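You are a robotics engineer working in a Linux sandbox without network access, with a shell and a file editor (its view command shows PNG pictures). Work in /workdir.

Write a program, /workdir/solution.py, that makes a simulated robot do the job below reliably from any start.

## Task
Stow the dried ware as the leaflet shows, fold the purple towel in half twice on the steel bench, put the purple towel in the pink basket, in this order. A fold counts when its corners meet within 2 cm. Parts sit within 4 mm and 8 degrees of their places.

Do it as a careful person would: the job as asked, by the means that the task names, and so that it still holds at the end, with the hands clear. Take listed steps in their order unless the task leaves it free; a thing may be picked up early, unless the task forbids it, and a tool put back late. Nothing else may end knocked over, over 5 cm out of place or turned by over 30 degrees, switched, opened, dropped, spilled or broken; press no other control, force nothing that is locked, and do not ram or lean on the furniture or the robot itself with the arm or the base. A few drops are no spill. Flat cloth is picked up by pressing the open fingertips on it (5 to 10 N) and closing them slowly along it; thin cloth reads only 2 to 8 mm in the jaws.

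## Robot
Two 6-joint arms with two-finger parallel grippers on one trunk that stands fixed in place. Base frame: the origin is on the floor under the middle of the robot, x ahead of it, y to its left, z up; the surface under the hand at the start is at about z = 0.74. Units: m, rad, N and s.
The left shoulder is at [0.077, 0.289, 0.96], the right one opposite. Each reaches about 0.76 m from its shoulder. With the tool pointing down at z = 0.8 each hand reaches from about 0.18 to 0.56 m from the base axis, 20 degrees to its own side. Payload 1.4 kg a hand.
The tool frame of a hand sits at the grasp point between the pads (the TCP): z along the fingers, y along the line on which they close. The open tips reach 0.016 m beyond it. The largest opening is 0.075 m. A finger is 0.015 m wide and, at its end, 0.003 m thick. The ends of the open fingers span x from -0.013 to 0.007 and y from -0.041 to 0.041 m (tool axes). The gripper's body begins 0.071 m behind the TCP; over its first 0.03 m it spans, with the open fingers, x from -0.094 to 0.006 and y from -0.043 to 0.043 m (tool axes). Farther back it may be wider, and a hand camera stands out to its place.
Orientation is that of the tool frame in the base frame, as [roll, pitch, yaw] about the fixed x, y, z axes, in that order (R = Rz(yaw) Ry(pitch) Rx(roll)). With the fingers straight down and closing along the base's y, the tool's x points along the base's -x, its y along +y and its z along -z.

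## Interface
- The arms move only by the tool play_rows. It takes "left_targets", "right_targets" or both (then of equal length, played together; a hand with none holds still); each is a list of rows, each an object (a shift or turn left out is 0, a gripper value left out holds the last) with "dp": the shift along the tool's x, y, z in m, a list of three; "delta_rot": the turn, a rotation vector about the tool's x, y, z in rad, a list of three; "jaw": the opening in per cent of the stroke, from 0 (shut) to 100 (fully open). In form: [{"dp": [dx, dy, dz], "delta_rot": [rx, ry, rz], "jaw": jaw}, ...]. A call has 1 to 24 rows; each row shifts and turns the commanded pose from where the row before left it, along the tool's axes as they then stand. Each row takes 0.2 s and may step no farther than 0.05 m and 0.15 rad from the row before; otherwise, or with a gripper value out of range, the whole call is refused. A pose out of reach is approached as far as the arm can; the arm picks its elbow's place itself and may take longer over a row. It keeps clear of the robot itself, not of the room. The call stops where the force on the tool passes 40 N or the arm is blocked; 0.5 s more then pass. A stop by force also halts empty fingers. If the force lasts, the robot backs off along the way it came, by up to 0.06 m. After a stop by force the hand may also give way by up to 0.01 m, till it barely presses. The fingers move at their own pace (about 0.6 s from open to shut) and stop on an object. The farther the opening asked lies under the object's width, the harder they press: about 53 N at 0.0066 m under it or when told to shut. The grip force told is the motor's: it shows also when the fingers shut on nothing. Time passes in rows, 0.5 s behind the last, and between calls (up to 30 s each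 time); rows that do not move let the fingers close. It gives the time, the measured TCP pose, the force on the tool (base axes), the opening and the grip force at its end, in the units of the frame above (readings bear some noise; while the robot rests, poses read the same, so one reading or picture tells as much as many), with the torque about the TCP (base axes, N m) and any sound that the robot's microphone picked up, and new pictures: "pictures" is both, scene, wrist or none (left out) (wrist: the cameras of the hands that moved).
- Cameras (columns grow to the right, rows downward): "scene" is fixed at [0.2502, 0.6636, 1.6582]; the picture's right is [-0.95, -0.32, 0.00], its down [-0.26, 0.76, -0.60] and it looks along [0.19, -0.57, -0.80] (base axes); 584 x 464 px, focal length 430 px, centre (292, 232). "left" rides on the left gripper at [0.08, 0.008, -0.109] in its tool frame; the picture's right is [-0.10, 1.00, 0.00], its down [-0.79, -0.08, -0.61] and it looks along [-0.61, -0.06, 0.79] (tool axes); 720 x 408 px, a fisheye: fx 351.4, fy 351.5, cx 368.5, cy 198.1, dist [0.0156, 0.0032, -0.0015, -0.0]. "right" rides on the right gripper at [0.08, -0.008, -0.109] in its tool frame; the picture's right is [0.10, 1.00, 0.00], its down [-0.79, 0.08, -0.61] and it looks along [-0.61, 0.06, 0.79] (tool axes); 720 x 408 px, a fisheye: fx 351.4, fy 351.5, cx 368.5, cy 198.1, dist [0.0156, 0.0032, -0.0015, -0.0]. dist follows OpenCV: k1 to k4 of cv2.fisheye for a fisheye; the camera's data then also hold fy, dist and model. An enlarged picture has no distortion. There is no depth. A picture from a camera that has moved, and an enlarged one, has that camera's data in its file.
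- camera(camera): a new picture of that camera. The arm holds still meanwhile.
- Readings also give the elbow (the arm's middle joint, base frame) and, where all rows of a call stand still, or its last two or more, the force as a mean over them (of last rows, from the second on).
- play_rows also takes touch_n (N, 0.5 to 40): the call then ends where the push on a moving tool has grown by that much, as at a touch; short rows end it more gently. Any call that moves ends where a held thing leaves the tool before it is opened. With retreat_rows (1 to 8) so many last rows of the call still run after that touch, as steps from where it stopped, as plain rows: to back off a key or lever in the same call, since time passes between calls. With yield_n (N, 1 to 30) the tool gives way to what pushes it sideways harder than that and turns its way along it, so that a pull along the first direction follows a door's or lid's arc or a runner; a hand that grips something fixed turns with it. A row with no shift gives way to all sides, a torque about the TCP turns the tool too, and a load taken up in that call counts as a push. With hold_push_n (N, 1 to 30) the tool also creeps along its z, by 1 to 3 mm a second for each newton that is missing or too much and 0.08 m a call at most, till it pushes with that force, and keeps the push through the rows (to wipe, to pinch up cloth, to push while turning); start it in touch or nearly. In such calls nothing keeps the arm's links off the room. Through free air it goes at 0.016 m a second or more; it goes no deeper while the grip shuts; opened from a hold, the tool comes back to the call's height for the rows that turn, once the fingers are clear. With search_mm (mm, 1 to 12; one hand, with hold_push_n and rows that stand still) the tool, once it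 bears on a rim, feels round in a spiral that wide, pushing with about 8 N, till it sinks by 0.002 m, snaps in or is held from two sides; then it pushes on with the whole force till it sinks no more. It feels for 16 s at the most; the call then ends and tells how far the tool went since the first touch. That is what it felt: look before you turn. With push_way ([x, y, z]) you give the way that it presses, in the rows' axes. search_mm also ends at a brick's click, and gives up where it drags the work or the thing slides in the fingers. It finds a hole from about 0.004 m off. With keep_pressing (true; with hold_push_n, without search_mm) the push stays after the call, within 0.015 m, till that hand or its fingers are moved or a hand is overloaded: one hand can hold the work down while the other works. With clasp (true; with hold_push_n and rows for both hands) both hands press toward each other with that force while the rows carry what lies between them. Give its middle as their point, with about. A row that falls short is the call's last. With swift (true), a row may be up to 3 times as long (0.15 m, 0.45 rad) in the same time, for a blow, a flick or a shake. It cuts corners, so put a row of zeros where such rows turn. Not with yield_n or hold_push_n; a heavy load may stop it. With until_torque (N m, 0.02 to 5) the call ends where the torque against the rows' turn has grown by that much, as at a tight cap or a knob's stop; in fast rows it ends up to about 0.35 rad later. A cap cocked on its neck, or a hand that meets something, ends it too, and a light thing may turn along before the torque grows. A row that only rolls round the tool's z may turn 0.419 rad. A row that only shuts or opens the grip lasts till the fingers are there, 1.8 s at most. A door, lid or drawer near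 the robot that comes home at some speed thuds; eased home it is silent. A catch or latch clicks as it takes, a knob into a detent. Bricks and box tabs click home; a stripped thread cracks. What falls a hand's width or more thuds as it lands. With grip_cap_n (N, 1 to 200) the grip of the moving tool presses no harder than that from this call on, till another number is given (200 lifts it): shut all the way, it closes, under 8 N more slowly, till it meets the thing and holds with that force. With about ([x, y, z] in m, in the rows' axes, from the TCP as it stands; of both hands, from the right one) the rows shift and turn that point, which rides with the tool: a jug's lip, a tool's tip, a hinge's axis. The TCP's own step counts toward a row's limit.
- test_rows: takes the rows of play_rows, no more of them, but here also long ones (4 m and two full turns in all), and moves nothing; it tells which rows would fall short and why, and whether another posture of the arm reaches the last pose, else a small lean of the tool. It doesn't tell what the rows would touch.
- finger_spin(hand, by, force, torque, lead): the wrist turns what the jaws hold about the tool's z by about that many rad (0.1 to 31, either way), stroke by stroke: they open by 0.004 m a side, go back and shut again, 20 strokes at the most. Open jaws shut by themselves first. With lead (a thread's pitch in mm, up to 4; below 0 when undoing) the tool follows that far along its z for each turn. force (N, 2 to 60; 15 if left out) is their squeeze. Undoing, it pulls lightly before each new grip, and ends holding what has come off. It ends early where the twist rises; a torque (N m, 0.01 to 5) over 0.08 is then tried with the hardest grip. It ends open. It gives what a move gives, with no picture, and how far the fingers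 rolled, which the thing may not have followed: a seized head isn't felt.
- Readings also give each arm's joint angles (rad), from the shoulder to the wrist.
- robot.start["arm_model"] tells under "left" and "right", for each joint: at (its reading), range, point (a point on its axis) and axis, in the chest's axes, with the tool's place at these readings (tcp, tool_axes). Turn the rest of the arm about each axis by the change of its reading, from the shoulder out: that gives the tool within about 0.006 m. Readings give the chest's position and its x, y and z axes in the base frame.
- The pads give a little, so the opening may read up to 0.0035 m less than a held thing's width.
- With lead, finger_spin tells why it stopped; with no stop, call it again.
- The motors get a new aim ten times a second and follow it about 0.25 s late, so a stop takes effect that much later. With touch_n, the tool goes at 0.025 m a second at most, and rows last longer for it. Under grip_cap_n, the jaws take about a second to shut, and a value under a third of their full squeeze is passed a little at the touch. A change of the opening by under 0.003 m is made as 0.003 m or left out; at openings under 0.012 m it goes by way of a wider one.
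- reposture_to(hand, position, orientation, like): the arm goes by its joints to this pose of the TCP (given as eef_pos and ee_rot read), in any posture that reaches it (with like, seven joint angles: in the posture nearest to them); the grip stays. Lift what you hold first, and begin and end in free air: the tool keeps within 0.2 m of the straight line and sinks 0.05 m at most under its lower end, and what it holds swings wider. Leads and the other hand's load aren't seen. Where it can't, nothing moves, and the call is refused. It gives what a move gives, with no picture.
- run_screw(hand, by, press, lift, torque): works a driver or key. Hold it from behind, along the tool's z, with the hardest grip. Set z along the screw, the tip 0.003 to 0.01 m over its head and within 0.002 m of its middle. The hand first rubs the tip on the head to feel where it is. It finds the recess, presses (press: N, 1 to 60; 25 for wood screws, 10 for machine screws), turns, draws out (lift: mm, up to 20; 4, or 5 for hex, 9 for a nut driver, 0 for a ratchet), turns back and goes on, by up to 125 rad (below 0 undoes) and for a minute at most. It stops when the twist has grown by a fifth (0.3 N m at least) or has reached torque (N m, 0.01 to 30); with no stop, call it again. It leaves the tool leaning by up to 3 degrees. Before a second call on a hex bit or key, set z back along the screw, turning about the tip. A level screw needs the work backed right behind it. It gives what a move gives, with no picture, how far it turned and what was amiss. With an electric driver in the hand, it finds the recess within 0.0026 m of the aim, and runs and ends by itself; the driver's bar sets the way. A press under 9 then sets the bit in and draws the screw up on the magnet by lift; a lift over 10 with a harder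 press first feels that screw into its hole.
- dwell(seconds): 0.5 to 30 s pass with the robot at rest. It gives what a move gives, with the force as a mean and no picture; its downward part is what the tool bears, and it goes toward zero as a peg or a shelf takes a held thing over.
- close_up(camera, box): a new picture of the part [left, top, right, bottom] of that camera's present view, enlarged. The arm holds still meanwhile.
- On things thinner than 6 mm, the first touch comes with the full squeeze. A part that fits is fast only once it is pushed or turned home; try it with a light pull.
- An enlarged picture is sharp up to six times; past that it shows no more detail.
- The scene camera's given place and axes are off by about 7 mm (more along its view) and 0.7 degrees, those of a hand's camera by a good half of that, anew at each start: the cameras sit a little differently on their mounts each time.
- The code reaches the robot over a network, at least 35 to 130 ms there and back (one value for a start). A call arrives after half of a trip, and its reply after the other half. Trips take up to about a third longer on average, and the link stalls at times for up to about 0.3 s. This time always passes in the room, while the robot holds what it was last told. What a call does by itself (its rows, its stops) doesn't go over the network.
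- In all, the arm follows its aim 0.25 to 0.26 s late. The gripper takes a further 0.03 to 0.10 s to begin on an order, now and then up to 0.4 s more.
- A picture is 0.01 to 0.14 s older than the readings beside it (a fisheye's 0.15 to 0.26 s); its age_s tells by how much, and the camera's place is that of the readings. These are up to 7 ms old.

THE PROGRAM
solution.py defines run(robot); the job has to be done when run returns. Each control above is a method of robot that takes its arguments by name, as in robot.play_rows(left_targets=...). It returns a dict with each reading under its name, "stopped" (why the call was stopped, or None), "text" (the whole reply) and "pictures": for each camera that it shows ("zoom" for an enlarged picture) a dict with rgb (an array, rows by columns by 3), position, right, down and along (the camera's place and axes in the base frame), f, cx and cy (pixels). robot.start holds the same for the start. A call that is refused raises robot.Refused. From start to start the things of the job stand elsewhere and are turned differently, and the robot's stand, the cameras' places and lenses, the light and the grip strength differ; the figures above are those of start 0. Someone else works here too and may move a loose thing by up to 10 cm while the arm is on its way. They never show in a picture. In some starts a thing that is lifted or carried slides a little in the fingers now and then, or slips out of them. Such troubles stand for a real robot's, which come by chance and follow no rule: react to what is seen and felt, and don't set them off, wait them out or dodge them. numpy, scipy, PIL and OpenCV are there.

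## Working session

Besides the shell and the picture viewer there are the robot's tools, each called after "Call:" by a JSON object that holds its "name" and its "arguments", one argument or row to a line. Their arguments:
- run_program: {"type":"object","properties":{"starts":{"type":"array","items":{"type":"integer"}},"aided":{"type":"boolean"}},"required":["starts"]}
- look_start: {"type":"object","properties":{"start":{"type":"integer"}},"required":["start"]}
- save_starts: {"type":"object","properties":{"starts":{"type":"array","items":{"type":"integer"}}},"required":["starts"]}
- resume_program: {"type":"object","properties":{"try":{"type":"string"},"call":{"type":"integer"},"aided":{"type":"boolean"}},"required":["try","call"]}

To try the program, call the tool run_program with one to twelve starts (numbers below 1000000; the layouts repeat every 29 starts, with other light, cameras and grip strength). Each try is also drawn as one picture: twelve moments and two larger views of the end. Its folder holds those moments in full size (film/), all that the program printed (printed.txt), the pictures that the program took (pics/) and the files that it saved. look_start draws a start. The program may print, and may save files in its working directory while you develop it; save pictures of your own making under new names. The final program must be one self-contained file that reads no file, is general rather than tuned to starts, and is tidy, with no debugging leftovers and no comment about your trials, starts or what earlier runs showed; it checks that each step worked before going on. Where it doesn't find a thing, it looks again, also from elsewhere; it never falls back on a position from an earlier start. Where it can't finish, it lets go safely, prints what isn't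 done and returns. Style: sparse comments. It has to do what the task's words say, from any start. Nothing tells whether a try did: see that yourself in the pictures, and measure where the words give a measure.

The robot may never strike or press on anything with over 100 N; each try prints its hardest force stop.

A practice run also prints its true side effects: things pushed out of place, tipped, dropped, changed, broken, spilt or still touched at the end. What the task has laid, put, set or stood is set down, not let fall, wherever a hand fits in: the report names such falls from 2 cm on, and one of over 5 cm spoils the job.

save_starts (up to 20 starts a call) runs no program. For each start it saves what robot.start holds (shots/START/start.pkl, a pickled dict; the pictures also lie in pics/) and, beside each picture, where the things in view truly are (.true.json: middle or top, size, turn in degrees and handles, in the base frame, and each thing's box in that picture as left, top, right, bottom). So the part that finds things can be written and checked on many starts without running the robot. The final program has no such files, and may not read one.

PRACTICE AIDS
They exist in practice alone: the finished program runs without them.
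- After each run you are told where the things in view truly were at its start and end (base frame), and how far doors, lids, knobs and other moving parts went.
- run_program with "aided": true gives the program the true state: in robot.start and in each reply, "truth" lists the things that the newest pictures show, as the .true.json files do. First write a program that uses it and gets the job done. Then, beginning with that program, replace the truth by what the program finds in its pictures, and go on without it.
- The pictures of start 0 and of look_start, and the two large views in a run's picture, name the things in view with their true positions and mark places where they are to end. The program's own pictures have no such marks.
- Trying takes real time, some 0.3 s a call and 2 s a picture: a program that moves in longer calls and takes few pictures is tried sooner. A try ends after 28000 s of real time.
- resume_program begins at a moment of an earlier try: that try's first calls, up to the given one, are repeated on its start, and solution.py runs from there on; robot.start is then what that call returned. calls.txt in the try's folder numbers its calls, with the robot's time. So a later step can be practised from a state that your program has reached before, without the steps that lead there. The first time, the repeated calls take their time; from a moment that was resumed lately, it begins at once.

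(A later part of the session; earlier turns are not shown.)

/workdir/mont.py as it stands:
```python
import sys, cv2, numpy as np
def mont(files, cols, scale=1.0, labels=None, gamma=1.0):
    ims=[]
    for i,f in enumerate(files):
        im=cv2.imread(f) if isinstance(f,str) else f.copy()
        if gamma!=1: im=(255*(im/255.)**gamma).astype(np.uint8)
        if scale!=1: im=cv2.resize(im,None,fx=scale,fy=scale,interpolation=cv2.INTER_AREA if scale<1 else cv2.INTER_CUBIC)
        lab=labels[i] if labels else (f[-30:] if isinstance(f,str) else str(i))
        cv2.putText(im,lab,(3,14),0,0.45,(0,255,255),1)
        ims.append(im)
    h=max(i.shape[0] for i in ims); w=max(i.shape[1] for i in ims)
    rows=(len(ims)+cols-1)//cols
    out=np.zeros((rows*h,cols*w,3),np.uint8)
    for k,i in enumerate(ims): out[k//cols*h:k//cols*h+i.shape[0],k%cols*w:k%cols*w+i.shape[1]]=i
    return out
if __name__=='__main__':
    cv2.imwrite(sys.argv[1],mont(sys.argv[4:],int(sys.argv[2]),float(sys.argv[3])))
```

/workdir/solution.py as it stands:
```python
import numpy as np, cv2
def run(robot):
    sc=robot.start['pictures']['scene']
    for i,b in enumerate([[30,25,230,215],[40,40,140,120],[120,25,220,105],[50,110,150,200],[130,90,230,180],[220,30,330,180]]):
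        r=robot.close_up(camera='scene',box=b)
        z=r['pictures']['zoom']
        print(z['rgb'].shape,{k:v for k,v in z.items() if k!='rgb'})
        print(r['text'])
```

```bash
cd /workdir; mkdir -p src; cat > src/x0.py <<'E'
import numpy as np, cv2, pickle
from scipy.spatial.transform import Rotation as Rot
np.set_printoptions(precision=4,suppress=True,linewidth=200)
def rv(v): return Rot.from_rotvec(v).as_matrix()
def ori(az=0,tilt=0,roll=0):
    "az: heading; tilt: from straight down toward heading; roll about the tool axis (ccw seen from above)"
    d=np.radians
    return rv([0,0,d(az)])@rv([0,-d(tilt),0])@rv([0,0,d(roll)])@np.diag([-1.,1,-1])
def ik(side,p,R):
    s=1 if side=='left' else -1
    w=np.asarray(p)-0.1663*R[:,2]-0.044*R[:,0]-[0.06,0.3*s,0.96]
    az=np.arctan2(w[1],w[0]); e=np.array([np.cos(az),np.sin(az),0]); n=np.array([-e[1],e[0],0])
    z=R[:,2]; yaw=np.arcsin(np.clip(z@n,-1,1)); pit=np.arctan2(-z[2],z@e)
    r=w@e-0.074*np.cos(pit)-0.02; h=w[2]+0.074*np.sin(pit)
    D=np.hypot(r,h); a,b=0.264,0.2522
    if D>=a+b: return None
    q2=np.pi/2-np.arctan2(h,r)-np.arccos(np.clip((a*a+D*D-b*b)/(2*a*D),-1,1))
    q4=np.pi-np.arccos(np.clip((a*a+b*b-D*D)/(2*a*b),-1,1))+0.2402
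    q5=pit-(q2+q4-np.pi/2)
    x0=-(e*np.sin(pit)+np.array([0,0,np.cos(pit)])); y0=np.cross(z,x0)
    q7=np.arctan2(R[:,0]@y0,R[:,0]@x0)
    return np.array([-s*az,q2,0,q4,q5,np.pi/2+s*yaw,-s*q7]),D
class Bot:
    def __init__(s,robot):
        s.r=robot; s.last=robot.start; s.log=[]
        s.cmd={h:s.pose(h) for h in('left','right')}
    def pose(s,h): return np.array(s.last[h+'_eef_pos']),Rot.from_euler('xyz',s.last[h+'_ee_rot']).as_matrix()
    def rows(s,h,p,R,step=0.04,turn=0.12,jaw=None,n=None):
        p0,R0=s.cmd[h]; p=np.array(p,float); w=Rot.from_matrix(R0.T@R).as_rotvec()
        n=n or max(1,int(np.ceil(max(np.linalg.norm(p-p0)/step,np.linalg.norm(w)/turn))))
        out=[]
        for i in range(n):
            Ri=R0@rv(w*i/n); row={'dp':(Ri.T@(p-p0)/n).tolist(),'delta_rot':(w/n).tolist()}
            if jaw is not None: row['jaw']=jaw
            out.append(row)
        s.cmd[h]=(p,R); return out
    def play(s,h,rows,**k):
        for i in range(0,len(rows),24):
            s.last=s.r.play_rows(**{h+'_targets':rows[i:i+24]},**k)
            if s.last['stopped']: break
        s.show(h); return s.last
    def show(s,h):
        p,R=s.pose(h); L=s.last
        print('t%.1f'%L['time_s'],h[0],p,'err',np.round((p-s.cmd[h][0])*1000,1),np.round(np.degrees(Rot.from_matrix(R@s.cmd[h][1].T).as_rotvec()),1),'F',L[h+'_force'],'gap',L[h+'_finger_gap'],L[h+'_grip_force'],L['stopped'] or '')
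    def go(s,h,p,R=None,step=0.04,jaw=None,**k):
        return s.play(h,s.rows(h,p,s.cmd[h][1] if R is None else R,step=step,jaw=jaw),**k)
    def pic(s,c): return s.r.camera(camera=c)['pictures'][c]
    def zoom(s,c,box): return s.r.close_up(camera=c,box=[int(b) for b in box])['pictures']['zoom']
def proj(c,P):
    d=np.atleast_2d(P)-c['position']; x,y,z=d@c['right'],d@c['down'],d@c['along']
    if 'dist' in c:
        r=np.hypot(x,y)+1e-12; t=np.arctan2(r,z); k=c['dist']; t=t*(1+k[0]*t**2+k[1]*t**4+k[2]*t**6+k[3]*t**8)
        return np.c_[c['cx']+c['f']*t*x/r,c['cy']+c['fy']*t*y/r]
    return np.c_[c['cx']+c['f']*x/z,c['cy']+c['f']*y/z]
def things(rep,name): return [t for t in (rep['truth']['things'] if isinstance(rep['truth'],dict) else rep['truth']) if name in t['name']]
E
cat > e.py <<'E'
def zat(b,h,P,w):
    c=b.pic(h); u,v=proj(c,P)[0]; hh=w*408/720
    u=np.clip(u,w/2,720-w/2); v=np.clip(v,hh/2,408-hh/2)
    return b.zoom(h,[u-w/2,v-hh/2,u+w/2,v+hh/2])
def run(robot):
    b=Bot(robot); print(type(robot.start['truth']))
    b.go('left',[0.3,0.3,1.0],ori(0,0))
    b.go('right',[0.55,-0.55,0.92],ori(0,40))
    print(b.last['text'],ik('right',*b.pose('right')))
    zat(b,'right',[0.63,-0.58,0.75],400)
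    zat(b,'right',[0.579,-0.68,0.75],140)
    zat(b,'right',[0.579,-0.48,0.76],160)
    b.go('right',[0.45,-0.4,1.0],ori(0,60))
    b.go('right',[0.55,-0.28,1.03],ori(0,95))
    print(b.last['text'],ik('right',*b.pose('right')))
    zat(b,'right',[0.65,-0.28,1.0],360)
    b.go('right',[0.45,-0.28,1.0],ori(0,60))
    b.go('left',[0.5,0.05,1.0],ori(-15,40))
    b.go('left',[0.70,-0.07,0.95],ori(-15,60))
    print(b.last['text'],ik('left',*b.pose('left')))
    b.pic('left')
    b.pic('scene')
E
cat src/x0.py e.py > solution.py; python3 - <<'E'
exec(open('/workdir/src/x0.py').read())
S=pickle.load(open('/workdir/shots/0/start.pkl','rb'))
for h in('left','right'): print(ik(h,S[h+'_eef_pos'],Rot.from_euler('xyz',S[h+'_ee_rot']).as_matrix()),S[h+'_joint angles'])
print(ik('right',[0.55,-0.55,0.92],ori(0,40)),ik('right',[0.55,-0.28,1.03],ori(0,95)),ik('left',[0.70,-0.07,0.95],ori(-15,60)))
E
```

```text
(array([0.5993, 0.3757, 0.    , 1.4116, 1.3508, 1.5763, 0.5957]), np.float64(0.4302064477097213)) [0.599, 0.375, 0.0, 1.412, 1.349, 1.576, 0.595]
(array([-0.6558,  0.0712,  0.    ,  1.7929,  1.2747,  1.5794, -0.6542]), np.float64(0.36839380814691813)) [-0.656, 0.07, 0.0, 1.794, 1.274, 1.58, -0.654]
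(array([-0.5403,  0.7087,  0.    ,  1.2003,  0.6088,  1.2338, -0.4307]), np.float64(0.4578824439710383)) (array([ 0.0623,  0.15  ,  0.    ,  2.3909, -1.0575,  1.6329, -0.0054]), np.float64(0.24563931749347595)) None
```

```bash
cd /workdir; sed -i 's/b.go(.left.,\[0.70,-0.07,0.95\],ori(-15,60))/b.go("left",[0.66,-0.05,0.95],ori(-15,60))/' e.py; cat src/x0.py e.py > solution.py
```

```text
(no output)
```

Call:
{"name": "run_program", "arguments": {
  "starts": [4],
  "aided": true
}}

```text
start 4: the program ran to its end; ended at 15 s after 17 calls; force stops 0; side effects: none; picture: runs/004_start4/film.png
truly, at the start (base frame, m): ware stand middle [0.595, -0.181, 0.881], turned -90.0 degrees; large nesting basin middle [0.422, -0.632, 0.773], turned -90.0 degrees; small nesting basin middle [0.265, -0.495, 0.77], turned -90.0 degrees; blue-rimmed rice bowl middle [0.35, 0.21, 0.771], turned -90.0 degrees; blue-rimmed rice bowl middle [0.239, 0.311, 0.771], turned -90.0 degrees; blue-rimmed rice bowl middle [0.239, 0.109, 0.771], turned -90.0 degrees; blue-rimmed rice bowl middle [0.461, 0.311, 0.771], turned -90.0 degrees; blue-rimmed rice bowl middle [0.461, 0.109, 0.771], turned -90.0 degrees; blue-rimmed rice bowl middle [0.24, -0.668, 0.771], turned -90.0 degrees; short ladle middle [0.579, -0.57, 0.753], turned -90.0 degrees; short ladle middle [0.635, -0.61, 0.753], turned 90.0 degrees; short ladle middle [0.691, -0.57, 0.753], turned -90.0 degrees; purple towel middle [0.312, -0.188, 0.755], its own corners [[0.365, -0.228, 0.741], [0.337, -0.132, 0.741], [0.228, -0.096, 0.742], [0.27, -0.344, 0.745]], 45% lying open; steel bench top [0.57, -0.38, 0.74], turned -90.0 degrees; ware basket top [0.642, 0.174, 0.744], turned -92.0 degrees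; blue draining tray middle [0.35, -0.57, 0.745], turned -90.0 degrees
truly, at the end (base frame, m): ware stand middle [0.595, -0.181, 0.881], turned -90.0 degrees; large nesting basin middle [0.422, -0.632, 0.773], turned -90.0 degrees; small nesting basin middle [0.265, -0.495, 0.77], turned -90.0 degrees; blue-rimmed rice bowl middle [0.35, 0.21, 0.771], turned -90.0 degrees; blue-rimmed rice bowl middle [0.239, 0.311, 0.771], turned -90.0 degrees; blue-rimmed rice bowl middle [0.239, 0.109, 0.771], turned -90.0 degrees; blue-rimmed rice bowl middle [0.461, 0.311, 0.771], turned -90.0 degrees; blue-rimmed rice bowl middle [0.461, 0.109, 0.771], turned -90.0 degrees; blue-rimmed rice bowl middle [0.24, -0.668, 0.771], turned -90.0 degrees; short ladle middle [0.579, -0.57, 0.753], turned -90.0 degrees; short ladle middle [0.635, -0.61, 0.753], turned 90.0 degrees; short ladle middle [0.691, -0.57, 0.753], turned -90.0 degrees; purple towel middle [0.312, -0.188, 0.755], its own corners [[0.365, -0.228, 0.741], [0.337, -0.132, 0.741], [0.228, -0.096, 0.742], [0.27, -0.344, 0.745]], 45% lying open; steel bench top [0.57, -0.38, 0.74], turned -90.0 degrees; ware basket top [0.642, 0.174, 0.744], turned -92.0 degrees; dried ware leaflet middle [0.873, -0.038, 0.873], turned -89.0 degrees
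e tool's z of: [2.443, -1.571]
chest position: [0.0001, -0.0001, 0.96]
chest axes: [[1.0, 0.0, 0.0], [0.0, 1.0, 0.0], [0.0, 0.0, 1.0]] (array([-0.5409,  0.7001,  0.    ,  1.2096,  0.611 ,  1.2402, -0.4364]), np.float64(0.4567694796713475))
t6.9 r [ 0.4487 -0.3993  0.9999] err [-1.3  0.7 -0.1] [0.  0.  0.3] F [3.2, -1.2, 0.6] gap 0.0751 0.0 
t8.8 r [ 0.549  -0.2794  1.0285] err [-1.   0.6 -1.5] [-0.1  0.5  0.2] F [-1.7, 1.1, 1.3] gap 0.0751 0.0 
time_s: 8.8
left_eef_pos: [0.2997, 0.2993, 0.9992]
left_ee_rot: [3.139, 0.0, -3.138]
left_force: [-0.7, -0.4, -0.2]
left_ft_torque: [0.06, -0.03, -0.01]
left_finger_gap: 0.0751
left_grip_force: 0.0
left_joint angles: [0.005, 0.045, 0.0, 1.702, 1.395, 1.574, 0.007]
left_elbow: [0.092, 0.2999, 1.2241]
right_eef_pos: [0.549, -0.2794, 1.0285]
right_ee_rot: [-0.024, 1.492, -0.021]
right_force: [-1.7, 1.1, 1.3]
right_ft_torque: [0.03, 0.11, -0.02]
right_finger_gap: 0.0751
right_grip_force: 0.0
right_joint angles: [0.063, 0.145, 0.0, 2.393, -1.045, 1.63, -0.007]
right_elbow: [0.1181, -0.296, 1.2209]
right joints allow a turn about the tool's z of: [1.92, -1.92]
chest position: [0.0001, -0.0001, 0.96]
chest axes: [[1.0, 0.0, 0.0], [0.0, 1.0, 0.0], [0.0, 0.0, 1.0]] (array([ 0.063 ,  0.1456,  0.    ,  2.3931, -1.0469,  1.6305, -0.0066]), np.float64(0.24512836397941598))
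t10.9 r [ 0.451  -0.2801  0.9992] err [ 1.  -0.1 -0.8] [-0.2 -0.3  0.3] F [1.2, 0.7, 0.3] gap 0.0751 0.0 
t13.4 l [0.4983 0.0491 1.0002] err [-1.7 -0.9  0.2] [-0.2  0.5  0.1] F [-3.6, 1.5, -1.0] gap 0.0751 0.1 
t15.0 l [ 0.6607 -0.0519  0.9566] err [ 0.7 -1.9  6.6] [-1. -1.  0.] F [-2.9, 2.7, -0.4] gap 0.0751 0.0 
time_s: 15.0
left_eef_pos: [0.6607, -0.0519, 0.9566]
left_ee_rot: [-3.117, 1.068, 2.902]
left_force: [-2.9, 2.7, -0.4]
left_ft_torque: [-0.06, -0.04, -0.01]
left_finger_gap: 0.0751
left_grip_force: 0.0
left_joint angles: [0.585, 1.22, 0.0, 0.346, 0.531, 1.848, 0.171]
left_elbow: [0.2831, 0.1519, 1.051]
right_eef_pos: [0.4509, -0.28, 0.9992]
right_ee_rot: [-3.133, 1.052, -3.129]
right_force: [1.9, 0.1, 0.4]
right_ft_torque: [-0.02, 0.0, -0.02]
right_finger_gap: 0.0751
right_grip_force: 0.0
right_joint angles: [0.073, -0.229, 0.0, 2.283, 0.035, 1.634, 0.03]
right_elbow: [0.02, -0.3029, 1.2169]
left joints allow a turn about the tool's z of: [0.0, -1.92]
chest position: [0.0001, -0.0001, 0.96]
chest axes: [[1.0, 0.0, 0.0], [0.0, 1.0, 0.0], [0.0, 0.0, 1.0]] (array([0.585 , 1.2233, 0.    , 0.3375, 0.5345, 1.8477, 0.1704]), np.float64(0.5155895613813894))
```

```bash
cd /workdir; ls runs/004_start4/pics/*png; cat runs/004_start4/calls.txt | cut -c1-150; python3 mont.py v/a.png 2 1.2 $(ls runs/004_start4/pics/*png | tail -n +4 | grep -v -e 005_ -e 007_ | tail -n 8)
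```

```text
runs/004_start4/pics/000_left.png
runs/004_start4/pics/000_right.png
runs/004_start4/pics/000_scene.png
runs/004_start4/pics/003_right.png
runs/004_start4/pics/004_zoom.png
runs/004_start4/pics/005_right.png
runs/004_start4/pics/006_zoom.png
runs/004_start4/pics/007_right.png
runs/004_start4/pics/009_zoom.png
runs/004_start4/pics/012_right.png
runs/004_start4/pics/013_zoom.png
runs/004_start4/pics/018_left.png
runs/004_start4/pics/019_scene.png
1 2.0 s play_rows
2 4.4 s play_rows
3 4.5 s camera
4 4.7 s close_up
5 4.8 s camera
6 4.9 s close_up
7 5.1 s camera
8 5.3 s close_up
9 6.9 s play_rows
10 8.8 s play_rows
11 8.9 s camera
12 9.1 s close_up
13 10.9 s play_rows
14 13.4 s play_rows
15 15.0 s play_rows
16 15.1 s camera
17 15.2 s camera
```

View /workdir/v/a.png

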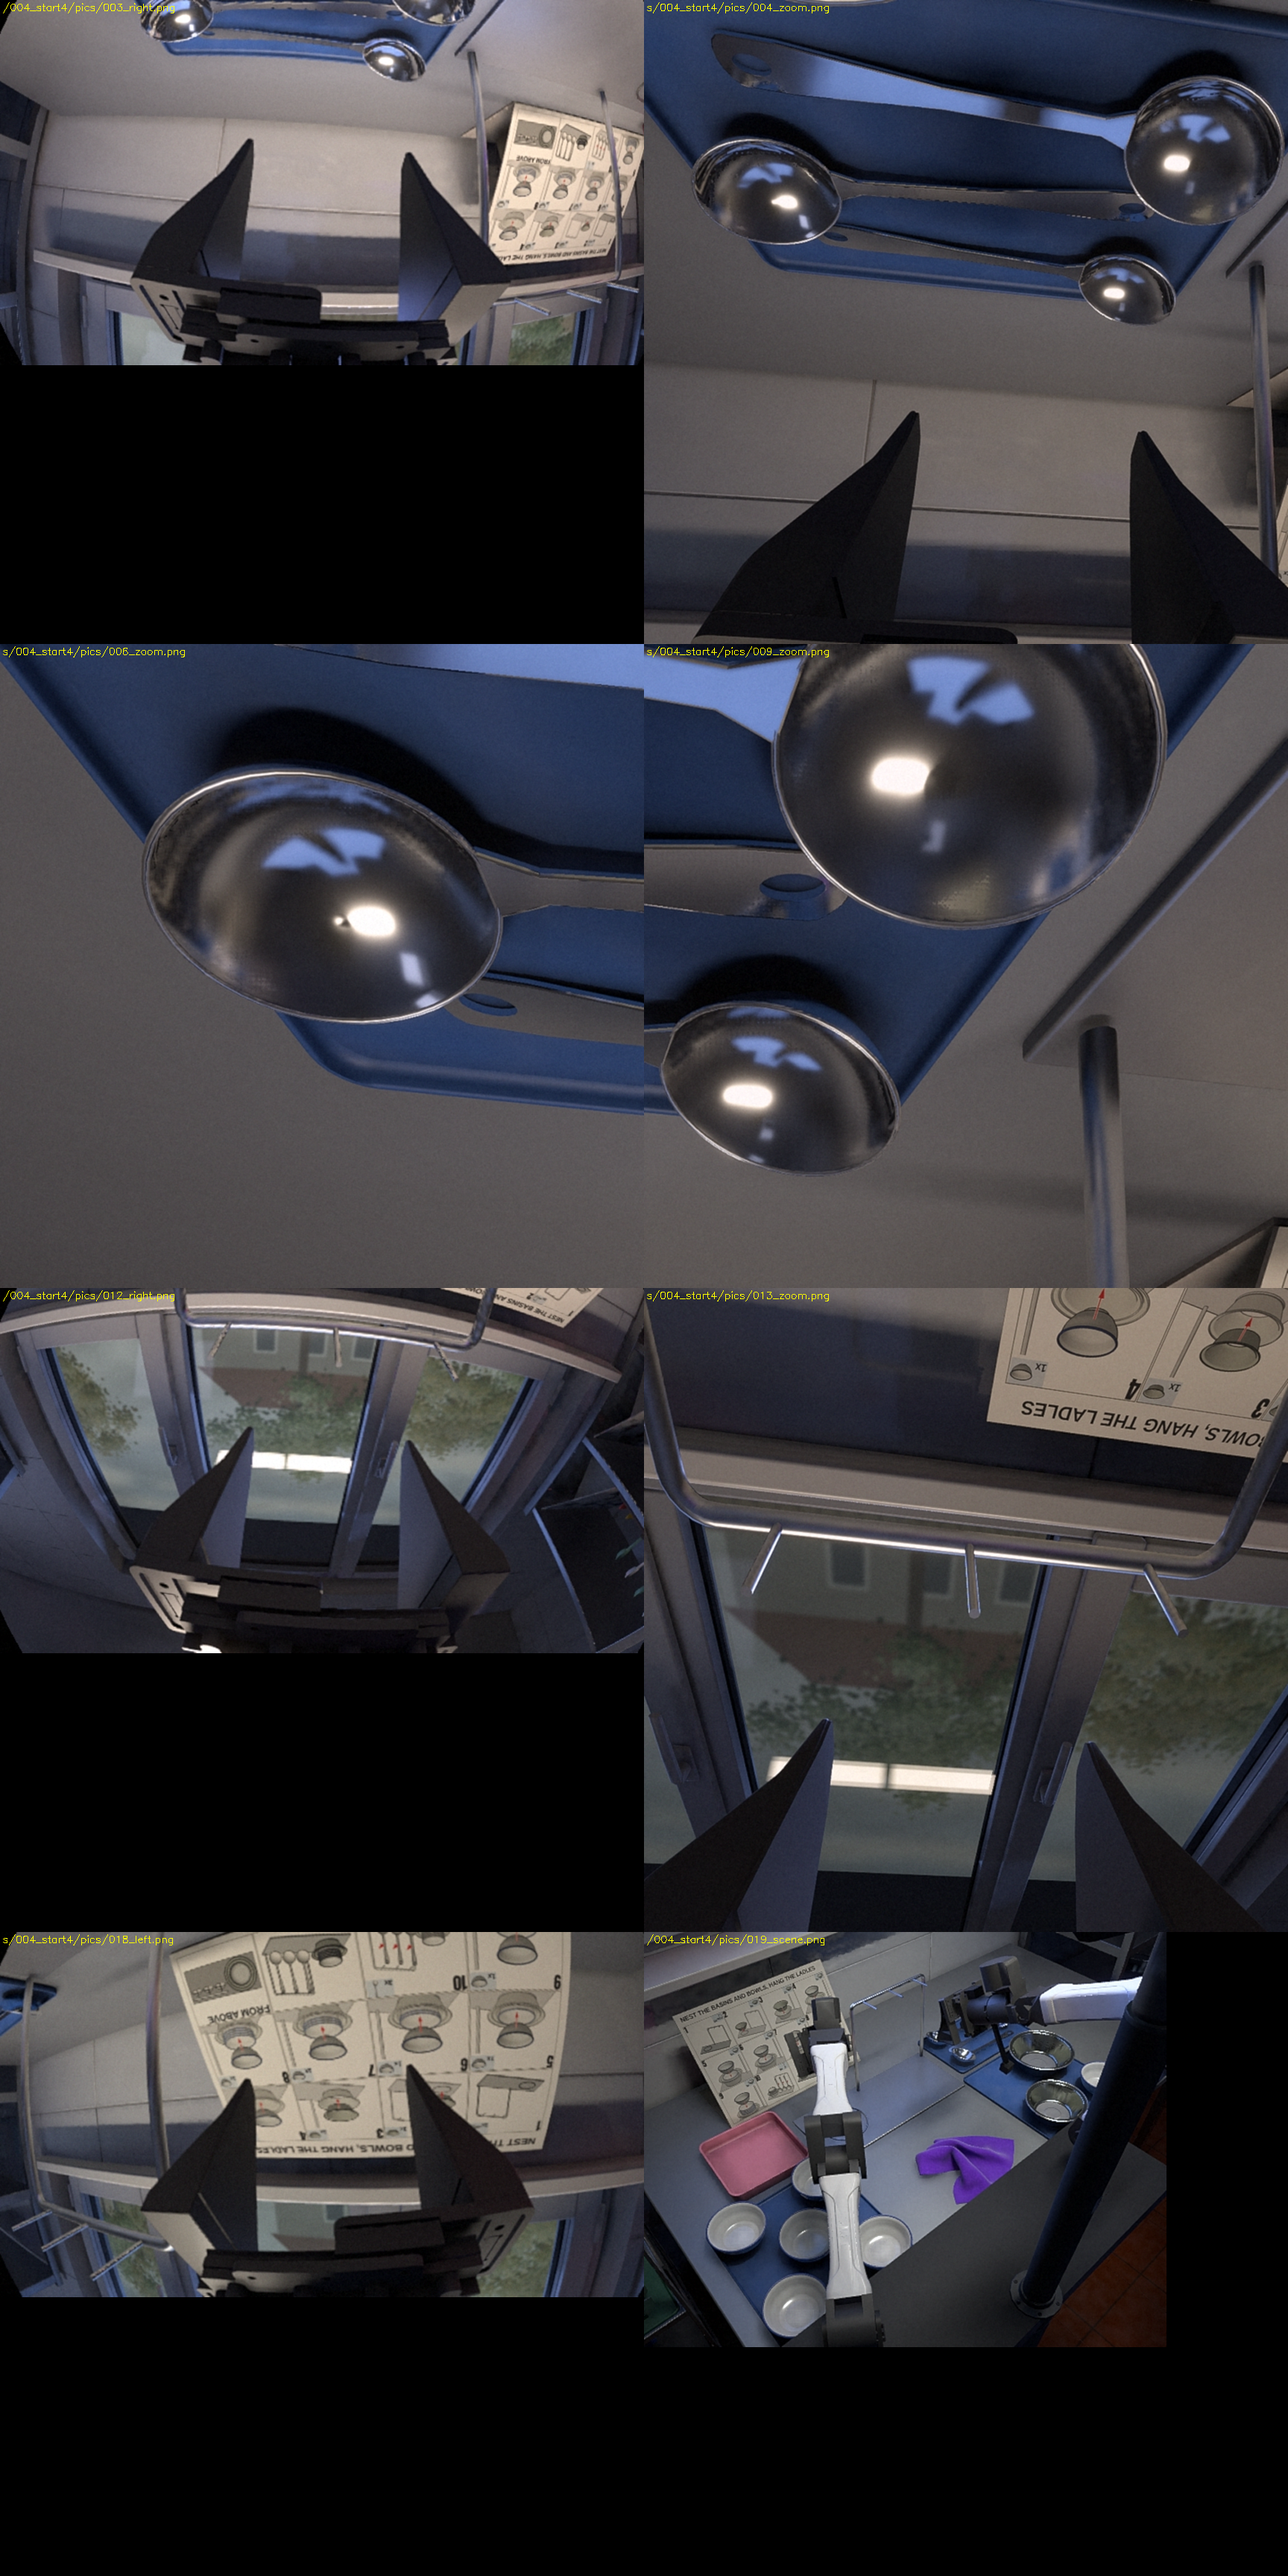

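```bash
cd /workdir; cat runs/004_start4/pics/004_zoom.json; echo; cat runs/004_start4/pics/003_right.json; echo; ls runs/004_start4/pics/; python3 - <<'E'
import json
for t in json.load(open('shots/4/pics/000_right.true.json'))['things']: print(t['name'],t.get('centre'),t.get('box'))
E
cat > e.py <<'E'
def run(robot):
    b=Bot(robot); out=[]
    st=things(robot.start,'ware stand')[0]['centre']; ox,oy=st[0],st[1]
    rng=np.random.default_rng(1)
    def snap(h):
        r=robot.camera(camera=h); out.append((h,dict(r)))
    b.go('left',[0.3,0.3,1.0],ori(0,0)); b.go('right',[0.3,-0.45,1.0],ori(0,0))
    for h,s in(('left',1),('right',-1)):
        k=0
        while k<24:
            p=np.array([rng.uniform(0.22,0.55),s*rng.uniform(0.0,0.35)+(oy+0.1 if s>0 else oy-0.15),rng.uniform(0.88,1.02)])
            if p[0]>ox-0.14 and abs(p[1]-(oy-0.1))<0.25: continue
            az=np.degrees(np.arctan2(p[1]-0.3*s,p[0]-0.06))
            R=ori(az+rng.uniform(-30,30),rng.uniform(-25,15),rng.uniform(-90,90))
            q=ik(h,p,R)
            if q is None or q[1]>0.5 or abs(q[0][4])>1.5 or abs(q[0][6])>1.85: continue
            b.go(h,p,R); snap(h); k+=1
        b.go(h,[0.3,0.4*s,1.0],ori(0,0))
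    pickle.dump((out,robot.start),open('cal.pkl','wb'))
E
cat src/x0.py e.py > solution.py
```

```text
{"position": [0.4158, -0.5581, 0.9544], "right": [-0.0763, 0.9946, -0.0696], "down": [0.2154, 0.0847, 0.9729], "along": [0.9736, 0.0592, -0.2207], "f": 493.7, "cx": 429.5, "cy": 521.7, "age_s": 0.23}
{"position": [0.4158, -0.5581, 0.9544], "right": [-0.0763, 0.9946, -0.0695], "down": [0.2155, 0.0845, 0.9728], "along": [0.9736, 0.0592, -0.2208], "f": 351.4, "cx": 368.5, "cy": 198.1, "fy": 351.5, "dist": [0.0156, 0.0032, -0.0015, -0.0], "model": "fisheye", "age_s": 0.233}
000_left.json
000_left.png
000_right.json
000_right.png
000_scene.json
000_scene.png
003_right.json
003_right.png
004_zoom.json
004_zoom.png
005_right.json
005_right.png
006_zoom.json
006_zoom.png
007_right.json
007_right.png
009_zoom.json
009_zoom.png
012_right.json
012_right.png
013_zoom.json
013_zoom.png
018_left.json
018_left.png
019_scene.json
019_scene.png
ware stand [0.595, -0.181, 0.881] [395, 230, 646, 463]
large nesting basin [0.422, -0.632, 0.773] [170, 148, 322, 269]
small nesting basin [0.265, -0.495, 0.77] [282, 9, 466, 169]
blue-rimmed rice bowl [0.35, 0.21, 0.771] [719, 176, 767, 234]
blue-rimmed rice bowl [0.239, 0.311, 0.771] [768, 152, 776, 191]
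blue-rimmed rice bowl [0.239, 0.109, 0.771] [722, 105, 776, 186]
blue-rimmed rice bowl [0.461, 0.311, 0.771] [710, 223, 755, 270]
blue-rimmed rice bowl [0.461, 0.109, 0.771] [659, 218, 714, 274]
blue-rimmed rice bowl [0.24, -0.668, 0.771] [115, -14, 255, 132]
short ladle [0.579, -0.57, 0.753] [273, 265, 387, 299]
short ladle [0.635, -0.61, 0.753] [270, 285, 356, 296]
short ladle [0.691, -0.57, 0.753] [269, 301, 379, 331]
purple towel [0.312, -0.188, 0.755] [507, 40, 681, 201]
steel bench None None
ware basket None None
blue draining tray [0.35, -0.57, 0.745] [124, -24, 480, 251]
```

Call:
{"name": "run_program", "arguments": {
  "starts": [4,1,2],
  "aided": true
}}

```text
start 4: the program ran to its end; ended at 134 s after 100 calls; force stops 0; side effects: none; picture: runs/005_start4/film.png
truly, at the start (base frame, m): ware stand middle [0.595, -0.181, 0.881], turned -90.0 degrees; large nesting basin middle [0.422, -0.632, 0.773], turned -90.0 degrees; small nesting basin middle [0.265, -0.495, 0.77], turned -90.0 degrees; blue-rimmed rice bowl middle [0.35, 0.21, 0.771], turned -90.0 degrees; blue-rimmed rice bowl middle [0.239, 0.311, 0.771], turned -90.0 degrees; blue-rimmed rice bowl middle [0.239, 0.109, 0.771], turned -90.0 degrees; blue-rimmed rice bowl middle [0.461, 0.311, 0.771], turned -90.0 degrees; blue-rimmed rice bowl middle [0.461, 0.109, 0.771], turned -90.0 degrees; blue-rimmed rice bowl middle [0.24, -0.668, 0.771], turned -90.0 degrees; short ladle middle [0.579, -0.57, 0.753], turned -90.0 degrees; short ladle middle [0.635, -0.61, 0.753], turned 90.0 degrees; short ladle middle [0.691, -0.57, 0.753], turned -90.0 degrees; purple towel middle [0.312, -0.188, 0.755], its own corners [[0.365, -0.228, 0.741], [0.337, -0.132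, 0.741], [0.228, -0.096, 0.742], [0.27, -0.344, 0.745]], 45% lying open; steel bench top [0.57, -0.38, 0.74], turned -90.0 degrees; ware basket top [0.642, 0.174, 0.744], turned -92.0 degrees; blue draining tray middle [0.35, -0.57, 0.745], turned -90.0 degrees
truly, at the end (base frame, m): ware stand middle [0.595, -0.181, 0.881], turned -90.0 degrees; large nesting basin middle [0.422, -0.632, 0.773], turned -90.0 degrees; small nesting basin middle [0.265, -0.495, 0.77], turned -90.0 degrees; blue-rimmed rice bowl middle [0.35, 0.21, 0.771], turned -90.0 degrees; blue-rimmed rice bowl middle [0.239, 0.311, 0.771], turned -90.0 degrees; blue-rimmed rice bowl middle [0.239, 0.109, 0.771], turned -90.0 degrees; blue-rimmed rice bowl middle [0.461, 0.311, 0.771], turned -90.0 degrees; blue-rimmed rice bowl middle [0.461, 0.109, 0.771], turned -90.0 degrees; blue-rimmed rice bowl middle [0.24, -0.668, 0.771], turned -90.0 degrees; short ladle middle [0.579, -0.57, 0.753], turned -90.0 degrees; short ladle middle [0.635, -0.61, 0.753], turned 90.0 degrees; short ladle middle [0.691, -0.57, 0.753], turned -90.0 degrees; purple towel middle [0.312, -0.188, 0.755], its own corners [[0.365, -0.228, 0.741], [0.337, -0.132, 0.741], [0.228, -0.096, 0.742], [0.27, -0.344, 0.745]], 45% lying open; steel bench top [0.57, -0.38, 0.74], turned -90.0 degrees; ware basket top [0.642, 0.174, 0.744], turned -92.0 degrees; blue draining tray middle [0.35, -0.57, 0.745], turned -90.0 degrees
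0.2] gap 0.0751 0.1 
t82.9 r [ 0.2851 -0.4169  0.9479] err [ 0.2 -0.7 -1.3] [ 0.1 -0.1  0.5] F [-2.6, 1.2, -0.8] gap 0.0751 0.0 
t85.0 r [ 0.2901 -0.604   0.9191] err [-0.2 -0.5  0.2] [-0.1  0.   0.2] F [-3.8, 3.7, -1.1] gap 0.0751 0.1 
t87.7 r [ 0.2761 -0.5014  0.9323] err [-1.4 -0.6 -0.4] [0.  0.2 0.3] F [0.1, -1.3, 0.5] gap 0.0751 0.0 
t91.3 r [ 0.3608 -0.3748  1.0152] err [-0.3 -0.9 -0. ] [-0.2  0.1 -0.1] F [-3.7, 0.2, -2.5] gap 0.0751 0.0 
t92.8 r [ 0.4222 -0.419   0.8958] err [-0.4 -0.4  1.7] [ 0.3 -0.1  0.1] F [-3.3, 0.7, -0.2] gap 0.0751 0.1 
t96.2 r [ 0.2928 -0.4434  0.9548] err [ 1.3  0.3 -1. ] [-0.  -0.3 -0.5] F [2.9, -0.7, 1.5] gap 0.0751 0.0 
t97.9 r [ 0.2758 -0.5461  0.8874] err [-0.4 -0.3  2. ] [-0.2  0.1  0.5] F [-3.0, 1.7, -0.6] gap 0.0751 0.1 
t99.6 r [ 0.273  -0.4275  0.9401] err [0.9 0.2 1.2] [0.2 0.1 0.3] F [1.6, -2.7, 0.9] gap 0.0751 0.1 
t101.4 r [ 0.4024 -0.5317  0.8982] err [-1.1  0.1 -0.2] [-0.   0.1  0.2] F [-4.3, 2.3, -0.6] gap 0.0751 0.1 
t103.5 r [ 0.3136 -0.6661  0.9165] err [-1.4  1.9 -0.5] [ 0.2  0.5 -0.4] F [2.7, -2.7, -0.5] gap 0.0751 0.0 
t105.5 r [ 0.343  -0.4468  0.981 ] err [ 0.8 -1.4  0.6] [-0.   0.3  0.2] F [-0.8, -1.0, -1.2] gap 0.0751 0.0 
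t106.8 r [ 0.2661 -0.4776  0.9552] err [0.5 1.9 0.3] [-0.2  0.2 -0. ] F [1.4, -2.2, 0.3] gap 0.0751 0.0 
t109.3 r [ 0.3564 -0.5705  0.9264] err [-0.1  0.9  0.3] [-0.   0.1  0.4] F [-1.7, 2.6, -0.3] gap 0.0751 0.1 
t110.9 r [ 0.2497 -0.6471  0.9855] err [-1.4  1.8 -0.2] [ 0.  -0.2 -0.2] F [-1.5, 2.4, -1.8] gap 0.0751 0.1 
t113.5 r [ 0.4001 -0.5065  0.9096] err [ 1.  -1.7  0.7] [-0.3 -0.  -0.3] F [0.6, -0.8, 1.5] gap 0.0751 0.0 
t116.3 r [ 0.3383 -0.5211  0.9311] err [-0.4 -0.3 -0.5] [-0.2  0.1 -0.4] F [3.8, -1.5, 0.6] gap 0.0751 0.0 
t117.8 r [ 0.3486 -0.5034  0.9055] err [-0.2  1.6  0.3] [ 0.1 -0.2 -0.3] F [-4.1, 2.1, -0.6] gap 0.0751 0.0 
t119.8 r [ 0.3351 -0.3597  0.9701] err [ 0.4  0.3 -0.9] [-0.3  0.3 -0.2] F [1.5, -0.7, -0.4] gap 0.0751 0.0 
t121.7 r [ 0.3425 -0.3725  0.9533] err [-0.2 -0.5 -0.1] [-0.1  0.5 -0.3] F [3.0, 0.6, 0.7] gap 0.0751 0.1 
t127.2 r [ 0.3418 -0.4197  0.8954] err [ 0.5 -0.6 -0.1] [-0.1  0.3  0.6] F [2.3, -0.3, 0.4] gap 0.0751 0.0 
t128.6 r [ 0.3414 -0.4311  0.9801] err [ 1.9  1.  -0.7] [-0.1  0.   0. ] F [-2.2, 3.6, -1.5] gap 0.0751 0.0 
t132.1 r [ 0.399  -0.5422  0.9683] err [-0.5 -0.1 -1.3] [-0.1  0.4 -0.5] F [3.4, -1.8, 1.0] gap 0.0751 0.0 
t134.0 r [ 0.3005 -0.4028  1.0004] err [ 0.5 -2.8  0.4] [-0.2 -0.2  0.3] F [-0.2, -0.8, -0.5] gap 0.0751 0.1

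start 1: the program ran to its end; ended at 140 s after 101 calls; force stops 0; side effects: none; picture: runs/005_start1/film.png
truly, at the start (base frame, m): ware stand middle [0.645, -0.081, 0.881], turned -90.0 degrees; large nesting basin middle [0.472, -0.532, 0.773], turned -90.0 degrees; small nesting basin middle [0.315, -0.395, 0.77], turned -90.0 degrees; blue-rimmed rice bowl middle [0.4, 0.31, 0.771], turned -90.0 degrees; blue-rimmed rice bowl middle [0.289, 0.411, 0.771], turned -90.0 degrees; blue-rimmed rice bowl middle [0.289, 0.209, 0.771], turned -90.0 degrees; blue-rimmed rice bowl middle [0.511, 0.411, 0.771], turned -90.0 degrees; blue-rimmed rice bowl middle [0.511, 0.209, 0.771], turned -90.0 degrees; blue-rimmed rice bowl middle [0.29, -0.568, 0.771], turned -90.0 degrees; short ladle middle [0.629, -0.47, 0.753], turned -90.0 degrees; short ladle middle [0.685, -0.51, 0.753], turned 90.0 degrees; short ladle middle [0.741, -0.47, 0.753], turned -90.0 degrees; purple towel middle [0.362, -0.088, 0.755], its own corners [[0.415, -0.128, 0.741], [0.387, -0.032, 0.741], [0.278, 0.004, 0.742], [0.32, -0.244, 0.745]], 45% lying open; steel bench top [0.62, -0.28, 0.74], turned -90.0 degrees; ware basket top [0.685, 0.272, 0.744], turned -93.0 degrees; blue draining tray middle [0.4, -0.47, 0.745], turned -90.0 degrees
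truly, at the end (base frame, m): ware stand middle [0.645, -0.081, 0.881], turned -90.0 degrees; large nesting basin middle [0.472, -0.532, 0.773], turned -90.0 degrees; small nesting basin middle [0.315, -0.395, 0.77], turned -90.0 degrees; blue-rimmed rice bowl middle [0.4, 0.31, 0.771], turned -90.0 degrees; blue-rimmed rice bowl middle [0.289, 0.411, 0.771], turned -90.0 degrees; blue-rimmed rice bowl middle [0.289, 0.209, 0.771], turned -90.0 degrees; blue-rimmed rice bowl middle [0.511, 0.411, 0.771], turned -90.0 degrees; blue-rimmed rice bowl middle [0.511, 0.209, 0.771], turned -90.0 degrees; blue-rimmed rice bowl middle [0.29, -0.568, 0.771], turned -90.0 degrees; short ladle middle [0.629, -0.47, 0.753], turned -90.0 degrees; short ladle middle [0.685, -0.51, 0.753], turned 90.0 degrees; short ladle middle [0.741, -0.47, 0.753], turned -90.0 degrees; purple towel middle [0.362, -0.088, 0.755], its own corners [[0.415, -0.128, 0.741], [0.387, -0.032, 0.741], [0.278, 0.004, 0.742], [0.32, -0.244, 0.745]], 45% lying open; steel bench top [0.62, -0.28, 0.74], turned -90.0 degrees; ware basket top [0.685, 0.272, 0.744], turned -93.0 degrees; blue draining tray middle [0.4, -0.47, 0.745], turned -90.0 degrees
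, -0.6, 0.1] gap 0.0749 0.0 
t78.9 r [ 0.4285 -0.4469  0.8857] err [ 0.  -0.2  1.2] [-0.4  0.  -0.2] F [0.8, 0.5, -0.3] gap 0.0749 0.1 
t82.2 r [ 0.3122 -0.4242  0.9573] err [ 0.7 -0.6 -0.7] [-0.1 -0.3  0.4] F [-0.2, 0.4, -1.3] gap 0.0749 0.2 
t83.5 r [ 0.2388 -0.3652  0.9574] err [ 0.4  0.8 -1.1] [ 0.2 -0.3  0.1] F [1.9, -0.6, 1.0] gap 0.0749 0.0 
t86.9 r [ 0.2357 -0.2558  0.8906] err [ 0.3 -0.9 -0.6] [-0.1 -0.2 -0.2] F [1.9, 1.1, 0.7] gap 0.0749 0.1 
t91.4 r [ 0.3924 -0.3972  0.9559] err [0.1 1.5 0.1] [ 0.2 -0.5  0.9] F [-1.0, 1.3, -0.8] gap 0.0749 0.0 
t93.1 r [ 0.2777 -0.4     0.9322] err [ 0.2  0.8 -0.5] [ 0.1 -0.3  0.5] F [1.8, -1.0, 1.3] gap 0.0749 0.1 
t98.4 r [ 0.496  -0.2495  0.9974] err [ 1.1 -0.4  1.5] [-0.1 -0.6 -0.4] F [-5.3, -0.4, -2.0] gap 0.0749 0.1 
t100.5 r [ 0.275  -0.3838  0.9409] err [ 2.   1.9 -0.6] [0.6 0.1 0.4] F [1.5, 0.3, -0.2] gap 0.0749 0.1 
t104.5 r [ 0.2865 -0.3976  0.9331] err [ 1.4  0.4 -0.9] [-0.  -0.3  0.4] F [-1.6, 2.1, -0.8] gap 0.0749 0.1 
t107.0 r [ 0.3782 -0.4551  0.9344] err [ 0.9 -0.3  0.6] [-0.2 -0.6 -0.2] F [-3.5, 1.6, -1.6] gap 0.0749 0.1 
t110.5 r [ 0.4877 -0.394   0.9177] err [-0.9  0.3 -0.6] [-0.   0.5 -0.5] F [4.6, -1.3, 0.4] gap 0.0749 0.1 
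t117.0 r [ 0.3528 -0.3539  1.0165] err [ 0.4 -0.   0.1] [-0.1  0.1  0.5] F [3.2, -0.6, 1.1] gap 0.0749 0.0 
t119.1 r [ 0.25   -0.3052  1.0198] err [-0.3 -0.7  1. ] [ 0.1  0.3 -0.2] F [0.4, -1.2, 0.3] gap 0.0749 0.1 
t120.8 r [ 0.3058 -0.3664  0.953 ] err [-0.2  1.6 -1.7] [ 0.1 -0.7 -0.3] F [-2.9, 1.2, -1.0] gap 0.0749 0.1 
t123.0 r [ 0.3755 -0.5086  0.9703] err [-0.5  2.4  0.3] [0.4 0.  0.4] F [-1.2, 1.1, -0.7] gap 0.0749 0.0 
t124.9 r [ 0.255  -0.3646  0.8974] err [ 0.7  4.2 -1.8] [0.2 0.1 0.2] F [1.1, -0.4, 0.1] gap 0.0749 0.1 
t126.8 r [ 0.4574 -0.4268  0.9404] err [ 1.1 -1.   1.2] [-0.6 -0.6 -0.3] F [-4.0, 2.3, -1.5] gap 0.0749 0.1 
t128.8 r [ 0.2769 -0.5531  0.9006] err [ 1.9 -1.7 -1.4] [-0.3 -0.4 -0.1] F [-0.8, 0.7, -0.5] gap 0.0749 0.3 
t130.3 r [ 0.4029 -0.5536  0.8823] err [0.2 1.5 2. ] [0.3 0.  0.4] F [-3.6, 3.3, -1.2] gap 0.0749 0.0 
t133.8 r [ 0.3142 -0.5677  0.9158] err [-0.8  0.3 -1.2] [ 0.2  0.3 -0.1] F [3.2, -2.2, 0.2] gap 0.0749 0.1 
t135.9 r [ 0.3244 -0.4732  0.954 ] err [-1.2  0.6 -1.4] [-0.2  0.2  0.3] F [1.7, -1.8, -0.7] gap 0.0749 0.0 
t137.7 r [ 0.364  -0.4391  0.9497] err [ 0.   1.2 -0.1] [ 0.3 -0.3  0.3] F [-3.9, 1.5, -0.8] gap 0.0749 0.1 
t140.3 r [ 0.3005 -0.3997  0.9986] err [ 0.5  0.3 -1.4] [ 0.1 -0.2 -0.2] F [2.2, -1.7, 1.6] gap 0.0749 0.0

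start 2: the program ran to its end; ended at 146 s after 101 calls; force stops 0; side effects: none; picture: runs/005_start2/film.png
truly, at the start (base frame, m): ware stand middle [0.595, -0.08, 0.881], turned -90.0 degrees; large nesting basin middle [0.422, -0.532, 0.773], turned -90.0 degrees; small nesting basin middle [0.265, -0.395, 0.77], turned -90.0 degrees; blue-rimmed rice bowl middle [0.35, 0.31, 0.771], turned -90.0 degrees; blue-rimmed rice bowl middle [0.239, 0.411, 0.771], turned -90.0 degrees; blue-rimmed rice bowl middle [0.239, 0.209, 0.771], turned -90.0 degrees; blue-rimmed rice bowl middle [0.461, 0.411, 0.771], turned -90.0 degrees; blue-rimmed rice bowl middle [0.461, 0.209, 0.771], turned -90.0 degrees; blue-rimmed rice bowl middle [0.24, -0.568, 0.771], turned -90.0 degrees; short ladle middle [0.593, -0.46, 0.753], turned -91.0 degrees; short ladle middle [0.649, -0.502, 0.753], turned 89.0 degrees; short ladle middle [0.705, -0.462, 0.753], turned -91.0 degrees; purple towel middle [0.312, -0.087, 0.755], its own corners [[0.365, -0.127, 0.741], [0.337, -0.032, 0.741], [0.228, 0.004, 0.742], [0.27, -0.244, 0.745]], 45% lying open; steel bench top [0.57, -0.28, 0.74], turned -90.0 degrees; ware basket top [0.621, 0.284, 0.744], turned -90.0 degrees; blue draining tray middle [0.35, -0.47, 0.745], turned -90.0 degrees
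truly, at the end (base frame, m): ware stand middle [0.595, -0.08, 0.881], turned -90.0 degrees; large nesting basin middle [0.422, -0.532, 0.773], turned -90.0 degrees; small nesting basin middle [0.265, -0.395, 0.77], turned -90.0 degrees; blue-rimmed rice bowl middle [0.35, 0.31, 0.771], turned -90.0 degrees; blue-rimmed rice bowl middle [0.239, 0.411, 0.771], turned -90.0 degrees; blue-rimmed rice bowl middle [0.239, 0.209, 0.771], turned -90.0 degrees; blue-rimmed rice bowl middle [0.461, 0.411, 0.771], turned -90.0 degrees; blue-rimmed rice bowl middle [0.461, 0.209, 0.771], turned -90.0 degrees; blue-rimmed rice bowl middle [0.24, -0.568, 0.771], turned -90.0 degrees; short ladle middle [0.593, -0.46, 0.753], turned -91.0 degrees; short ladle middle [0.649, -0.502, 0.753], turned 89.0 degrees; short ladle middle [0.705, -0.462, 0.753], turned -91.0 degrees; purple towel middle [0.312, -0.087, 0.755], its own corners [[0.365, -0.127, 0.741], [0.337, -0.032, 0.741], [0.228, 0.004, 0.742], [0.27, -0.244, 0.745]], 45% lying open; steel bench top [0.57, -0.28, 0.74], turned -90.0 degrees; ware basket top [0.621, 0.284, 0.744], turned -90.0 degrees; blue draining tray middle [0.35, -0.47, 0.745], turned -90.0 degrees
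0.1 -0.3  0.4] F [-1.4, 1.3, -0.3] gap 0.075 0.1 
t86.8 r [ 0.3136 -0.2637  0.9843] err [-1.5  0.5  0.6] [0.1 0.2 0.2] F [0.1, -0.4, -1.6] gap 0.075 0.0 
t88.0 r [ 0.2928 -0.3744  0.9468] err [1.4 0.7 1.9] [ 0.  -0.2 -0.4] F [-2.1, 0.7, -1.5] gap 0.075 0.1 
t93.3 r [ 0.428  -0.4455  0.8849] err [-0.5  0.2  0.4] [-0.   0.2 -0.1] F [-0.6, 0.9, -0.4] gap 0.075 0.1 
t96.6 r [ 0.3128 -0.4231  0.9575] err [ 1.3 -0.5 -0.5] [-0.2  0.2  0.4] F [2.1, -1.3, 0.5] gap 0.075 0.1 
t97.9 r [ 0.241  -0.365   0.9586] err [ 2.6 -0.   0.1] [ 0.4 -0.1  0.2] F [3.1, -1.0, 1.2] gap 0.075 0.0 
t101.3 r [ 0.2356 -0.2554  0.8912] err [ 0.2 -1.5  0. ] [-0.2  0.1 -0.2] F [1.9, 1.1, 0.4] gap 0.075 0.1 
t103.5 r [ 0.2861 -0.3156  0.949 ] err [ 1.2 -0.4 -0.2] [ 0.2 -0.4  0.7] F [-2.3, -0.3, -0.7] gap 0.075 0.1 
t105.9 r [ 0.2915 -0.5024  0.9175] err [ 1.2  0.1 -1.4] [ 0.3 -0.1  0.6] F [-2.6, 2.7, -0.5] gap 0.075 0.0 
t108.2 r [ 0.2791 -0.4013  0.9318] err [ 1.6 -1.5 -0.9] [ 0.1 -0.   0.4] F [2.0, -2.0, 0.2] gap 0.075 0.1 
t111.6 r [ 0.3612 -0.2742  1.0143] err [ 0.1 -1.3 -0.9] [-0.3 -0.3 -0.2] F [0.2, -0.5, 0.3] gap 0.075 0.1 
t113.1 r [ 0.4221 -0.3162  0.8941] err [-0.5  1.4  0. ] [0.  0.  0.6] F [-4.0, 0.6, -1.1] gap 0.075 0.1 
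t116.5 r [ 0.2921 -0.3426  0.9561] err [0.6 0.1 0.3] [ 0.2 -0.2 -0.3] F [2.8, -0.2, 0.6] gap 0.075 0.1 
t118.3 r [ 0.2747 -0.4464  0.8859] err [-1.5 -1.6  0.5] [-0.1 -0.1  0.7] F [-1.3, 2.0, 0.1] gap 0.075 0.0 
t119.7 r [ 0.2715 -0.3267  0.9383] err [-0.6 -0.  -0.6] [ 0.3 -0.   0.6] F [2.3, -0.1, 1.7] gap 0.075 0.0 
t124.5 r [ 0.4056 -0.5347  0.9088] err [-0.  -0.2  1.2] [-0.3 -0.1  0.4] F [-3.6, 2.6, -0.2] gap 0.075 0.0 
t128.2 r [ 0.4052 -0.4298  0.8977] err [ 1.7  1.  -0.7] [-0.1  0.2 -0.2] F [4.9, -1.5, 0.0] gap 0.075 0.1 
t131.4 r [ 0.5237 -0.5298  0.9125] err [ 0.9 -0.2  1.6] [ 0.2 -0.3  0.3] F [-5.5, 3.5, -1.7] gap 0.075 0.0 
t133.2 r [ 0.4044 -0.5553  0.8801] err [ 1.7 -1.2 -0.2] [ 0.1  0.2 -0.3] F [-1.3, 1.3, -0.6] gap 0.075 0.1 
t136.6 r [ 0.3153 -0.5672  0.9167] err [ 0.3 -0.2 -0.3] [ 0.1  0.2 -0.3] F [1.3, -1.5, -0.1] gap 0.075 0.1 
t138.5 r [ 0.3413 -0.3457  0.9801] err [-0.9 -1.3 -0.3] [-0.  -0.1  0.4] F [-1.5, 0.0, -1.8] gap 0.075 0.0 
t139.7 r [ 0.2649 -0.3797  0.9559] err [-0.7 -1.2  1. ] [-0.1  0.2 -0.3] F [2.6, -1.3, 1.9] gap 0.075 0.1 
t142.3 r [ 0.3552 -0.4692  0.9263] err [-1.3  1.2  0.2] [0.  0.1 0.7] F [-2.9, 1.7, -1.0] gap 0.075 0.0 
t145.8 r [ 0.3012 -0.3998  1.0001] err [1.2 0.2 0.1] [ 0.1 -0.3 -0.5] F [2.4, -0.9, 1.6] gap 0.075 0.1
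```

```bash
cd /workdir; ls runs/005_start4/ ; python3 mont.py v/a.png 4 0.6 $(ls runs/005_start4/pics/*png | tail -n +4 | awk 'NR%4==0')
```

```text
cal.pkl
calls.txt
film
film.png
pics
printed.txt
solution.py
```

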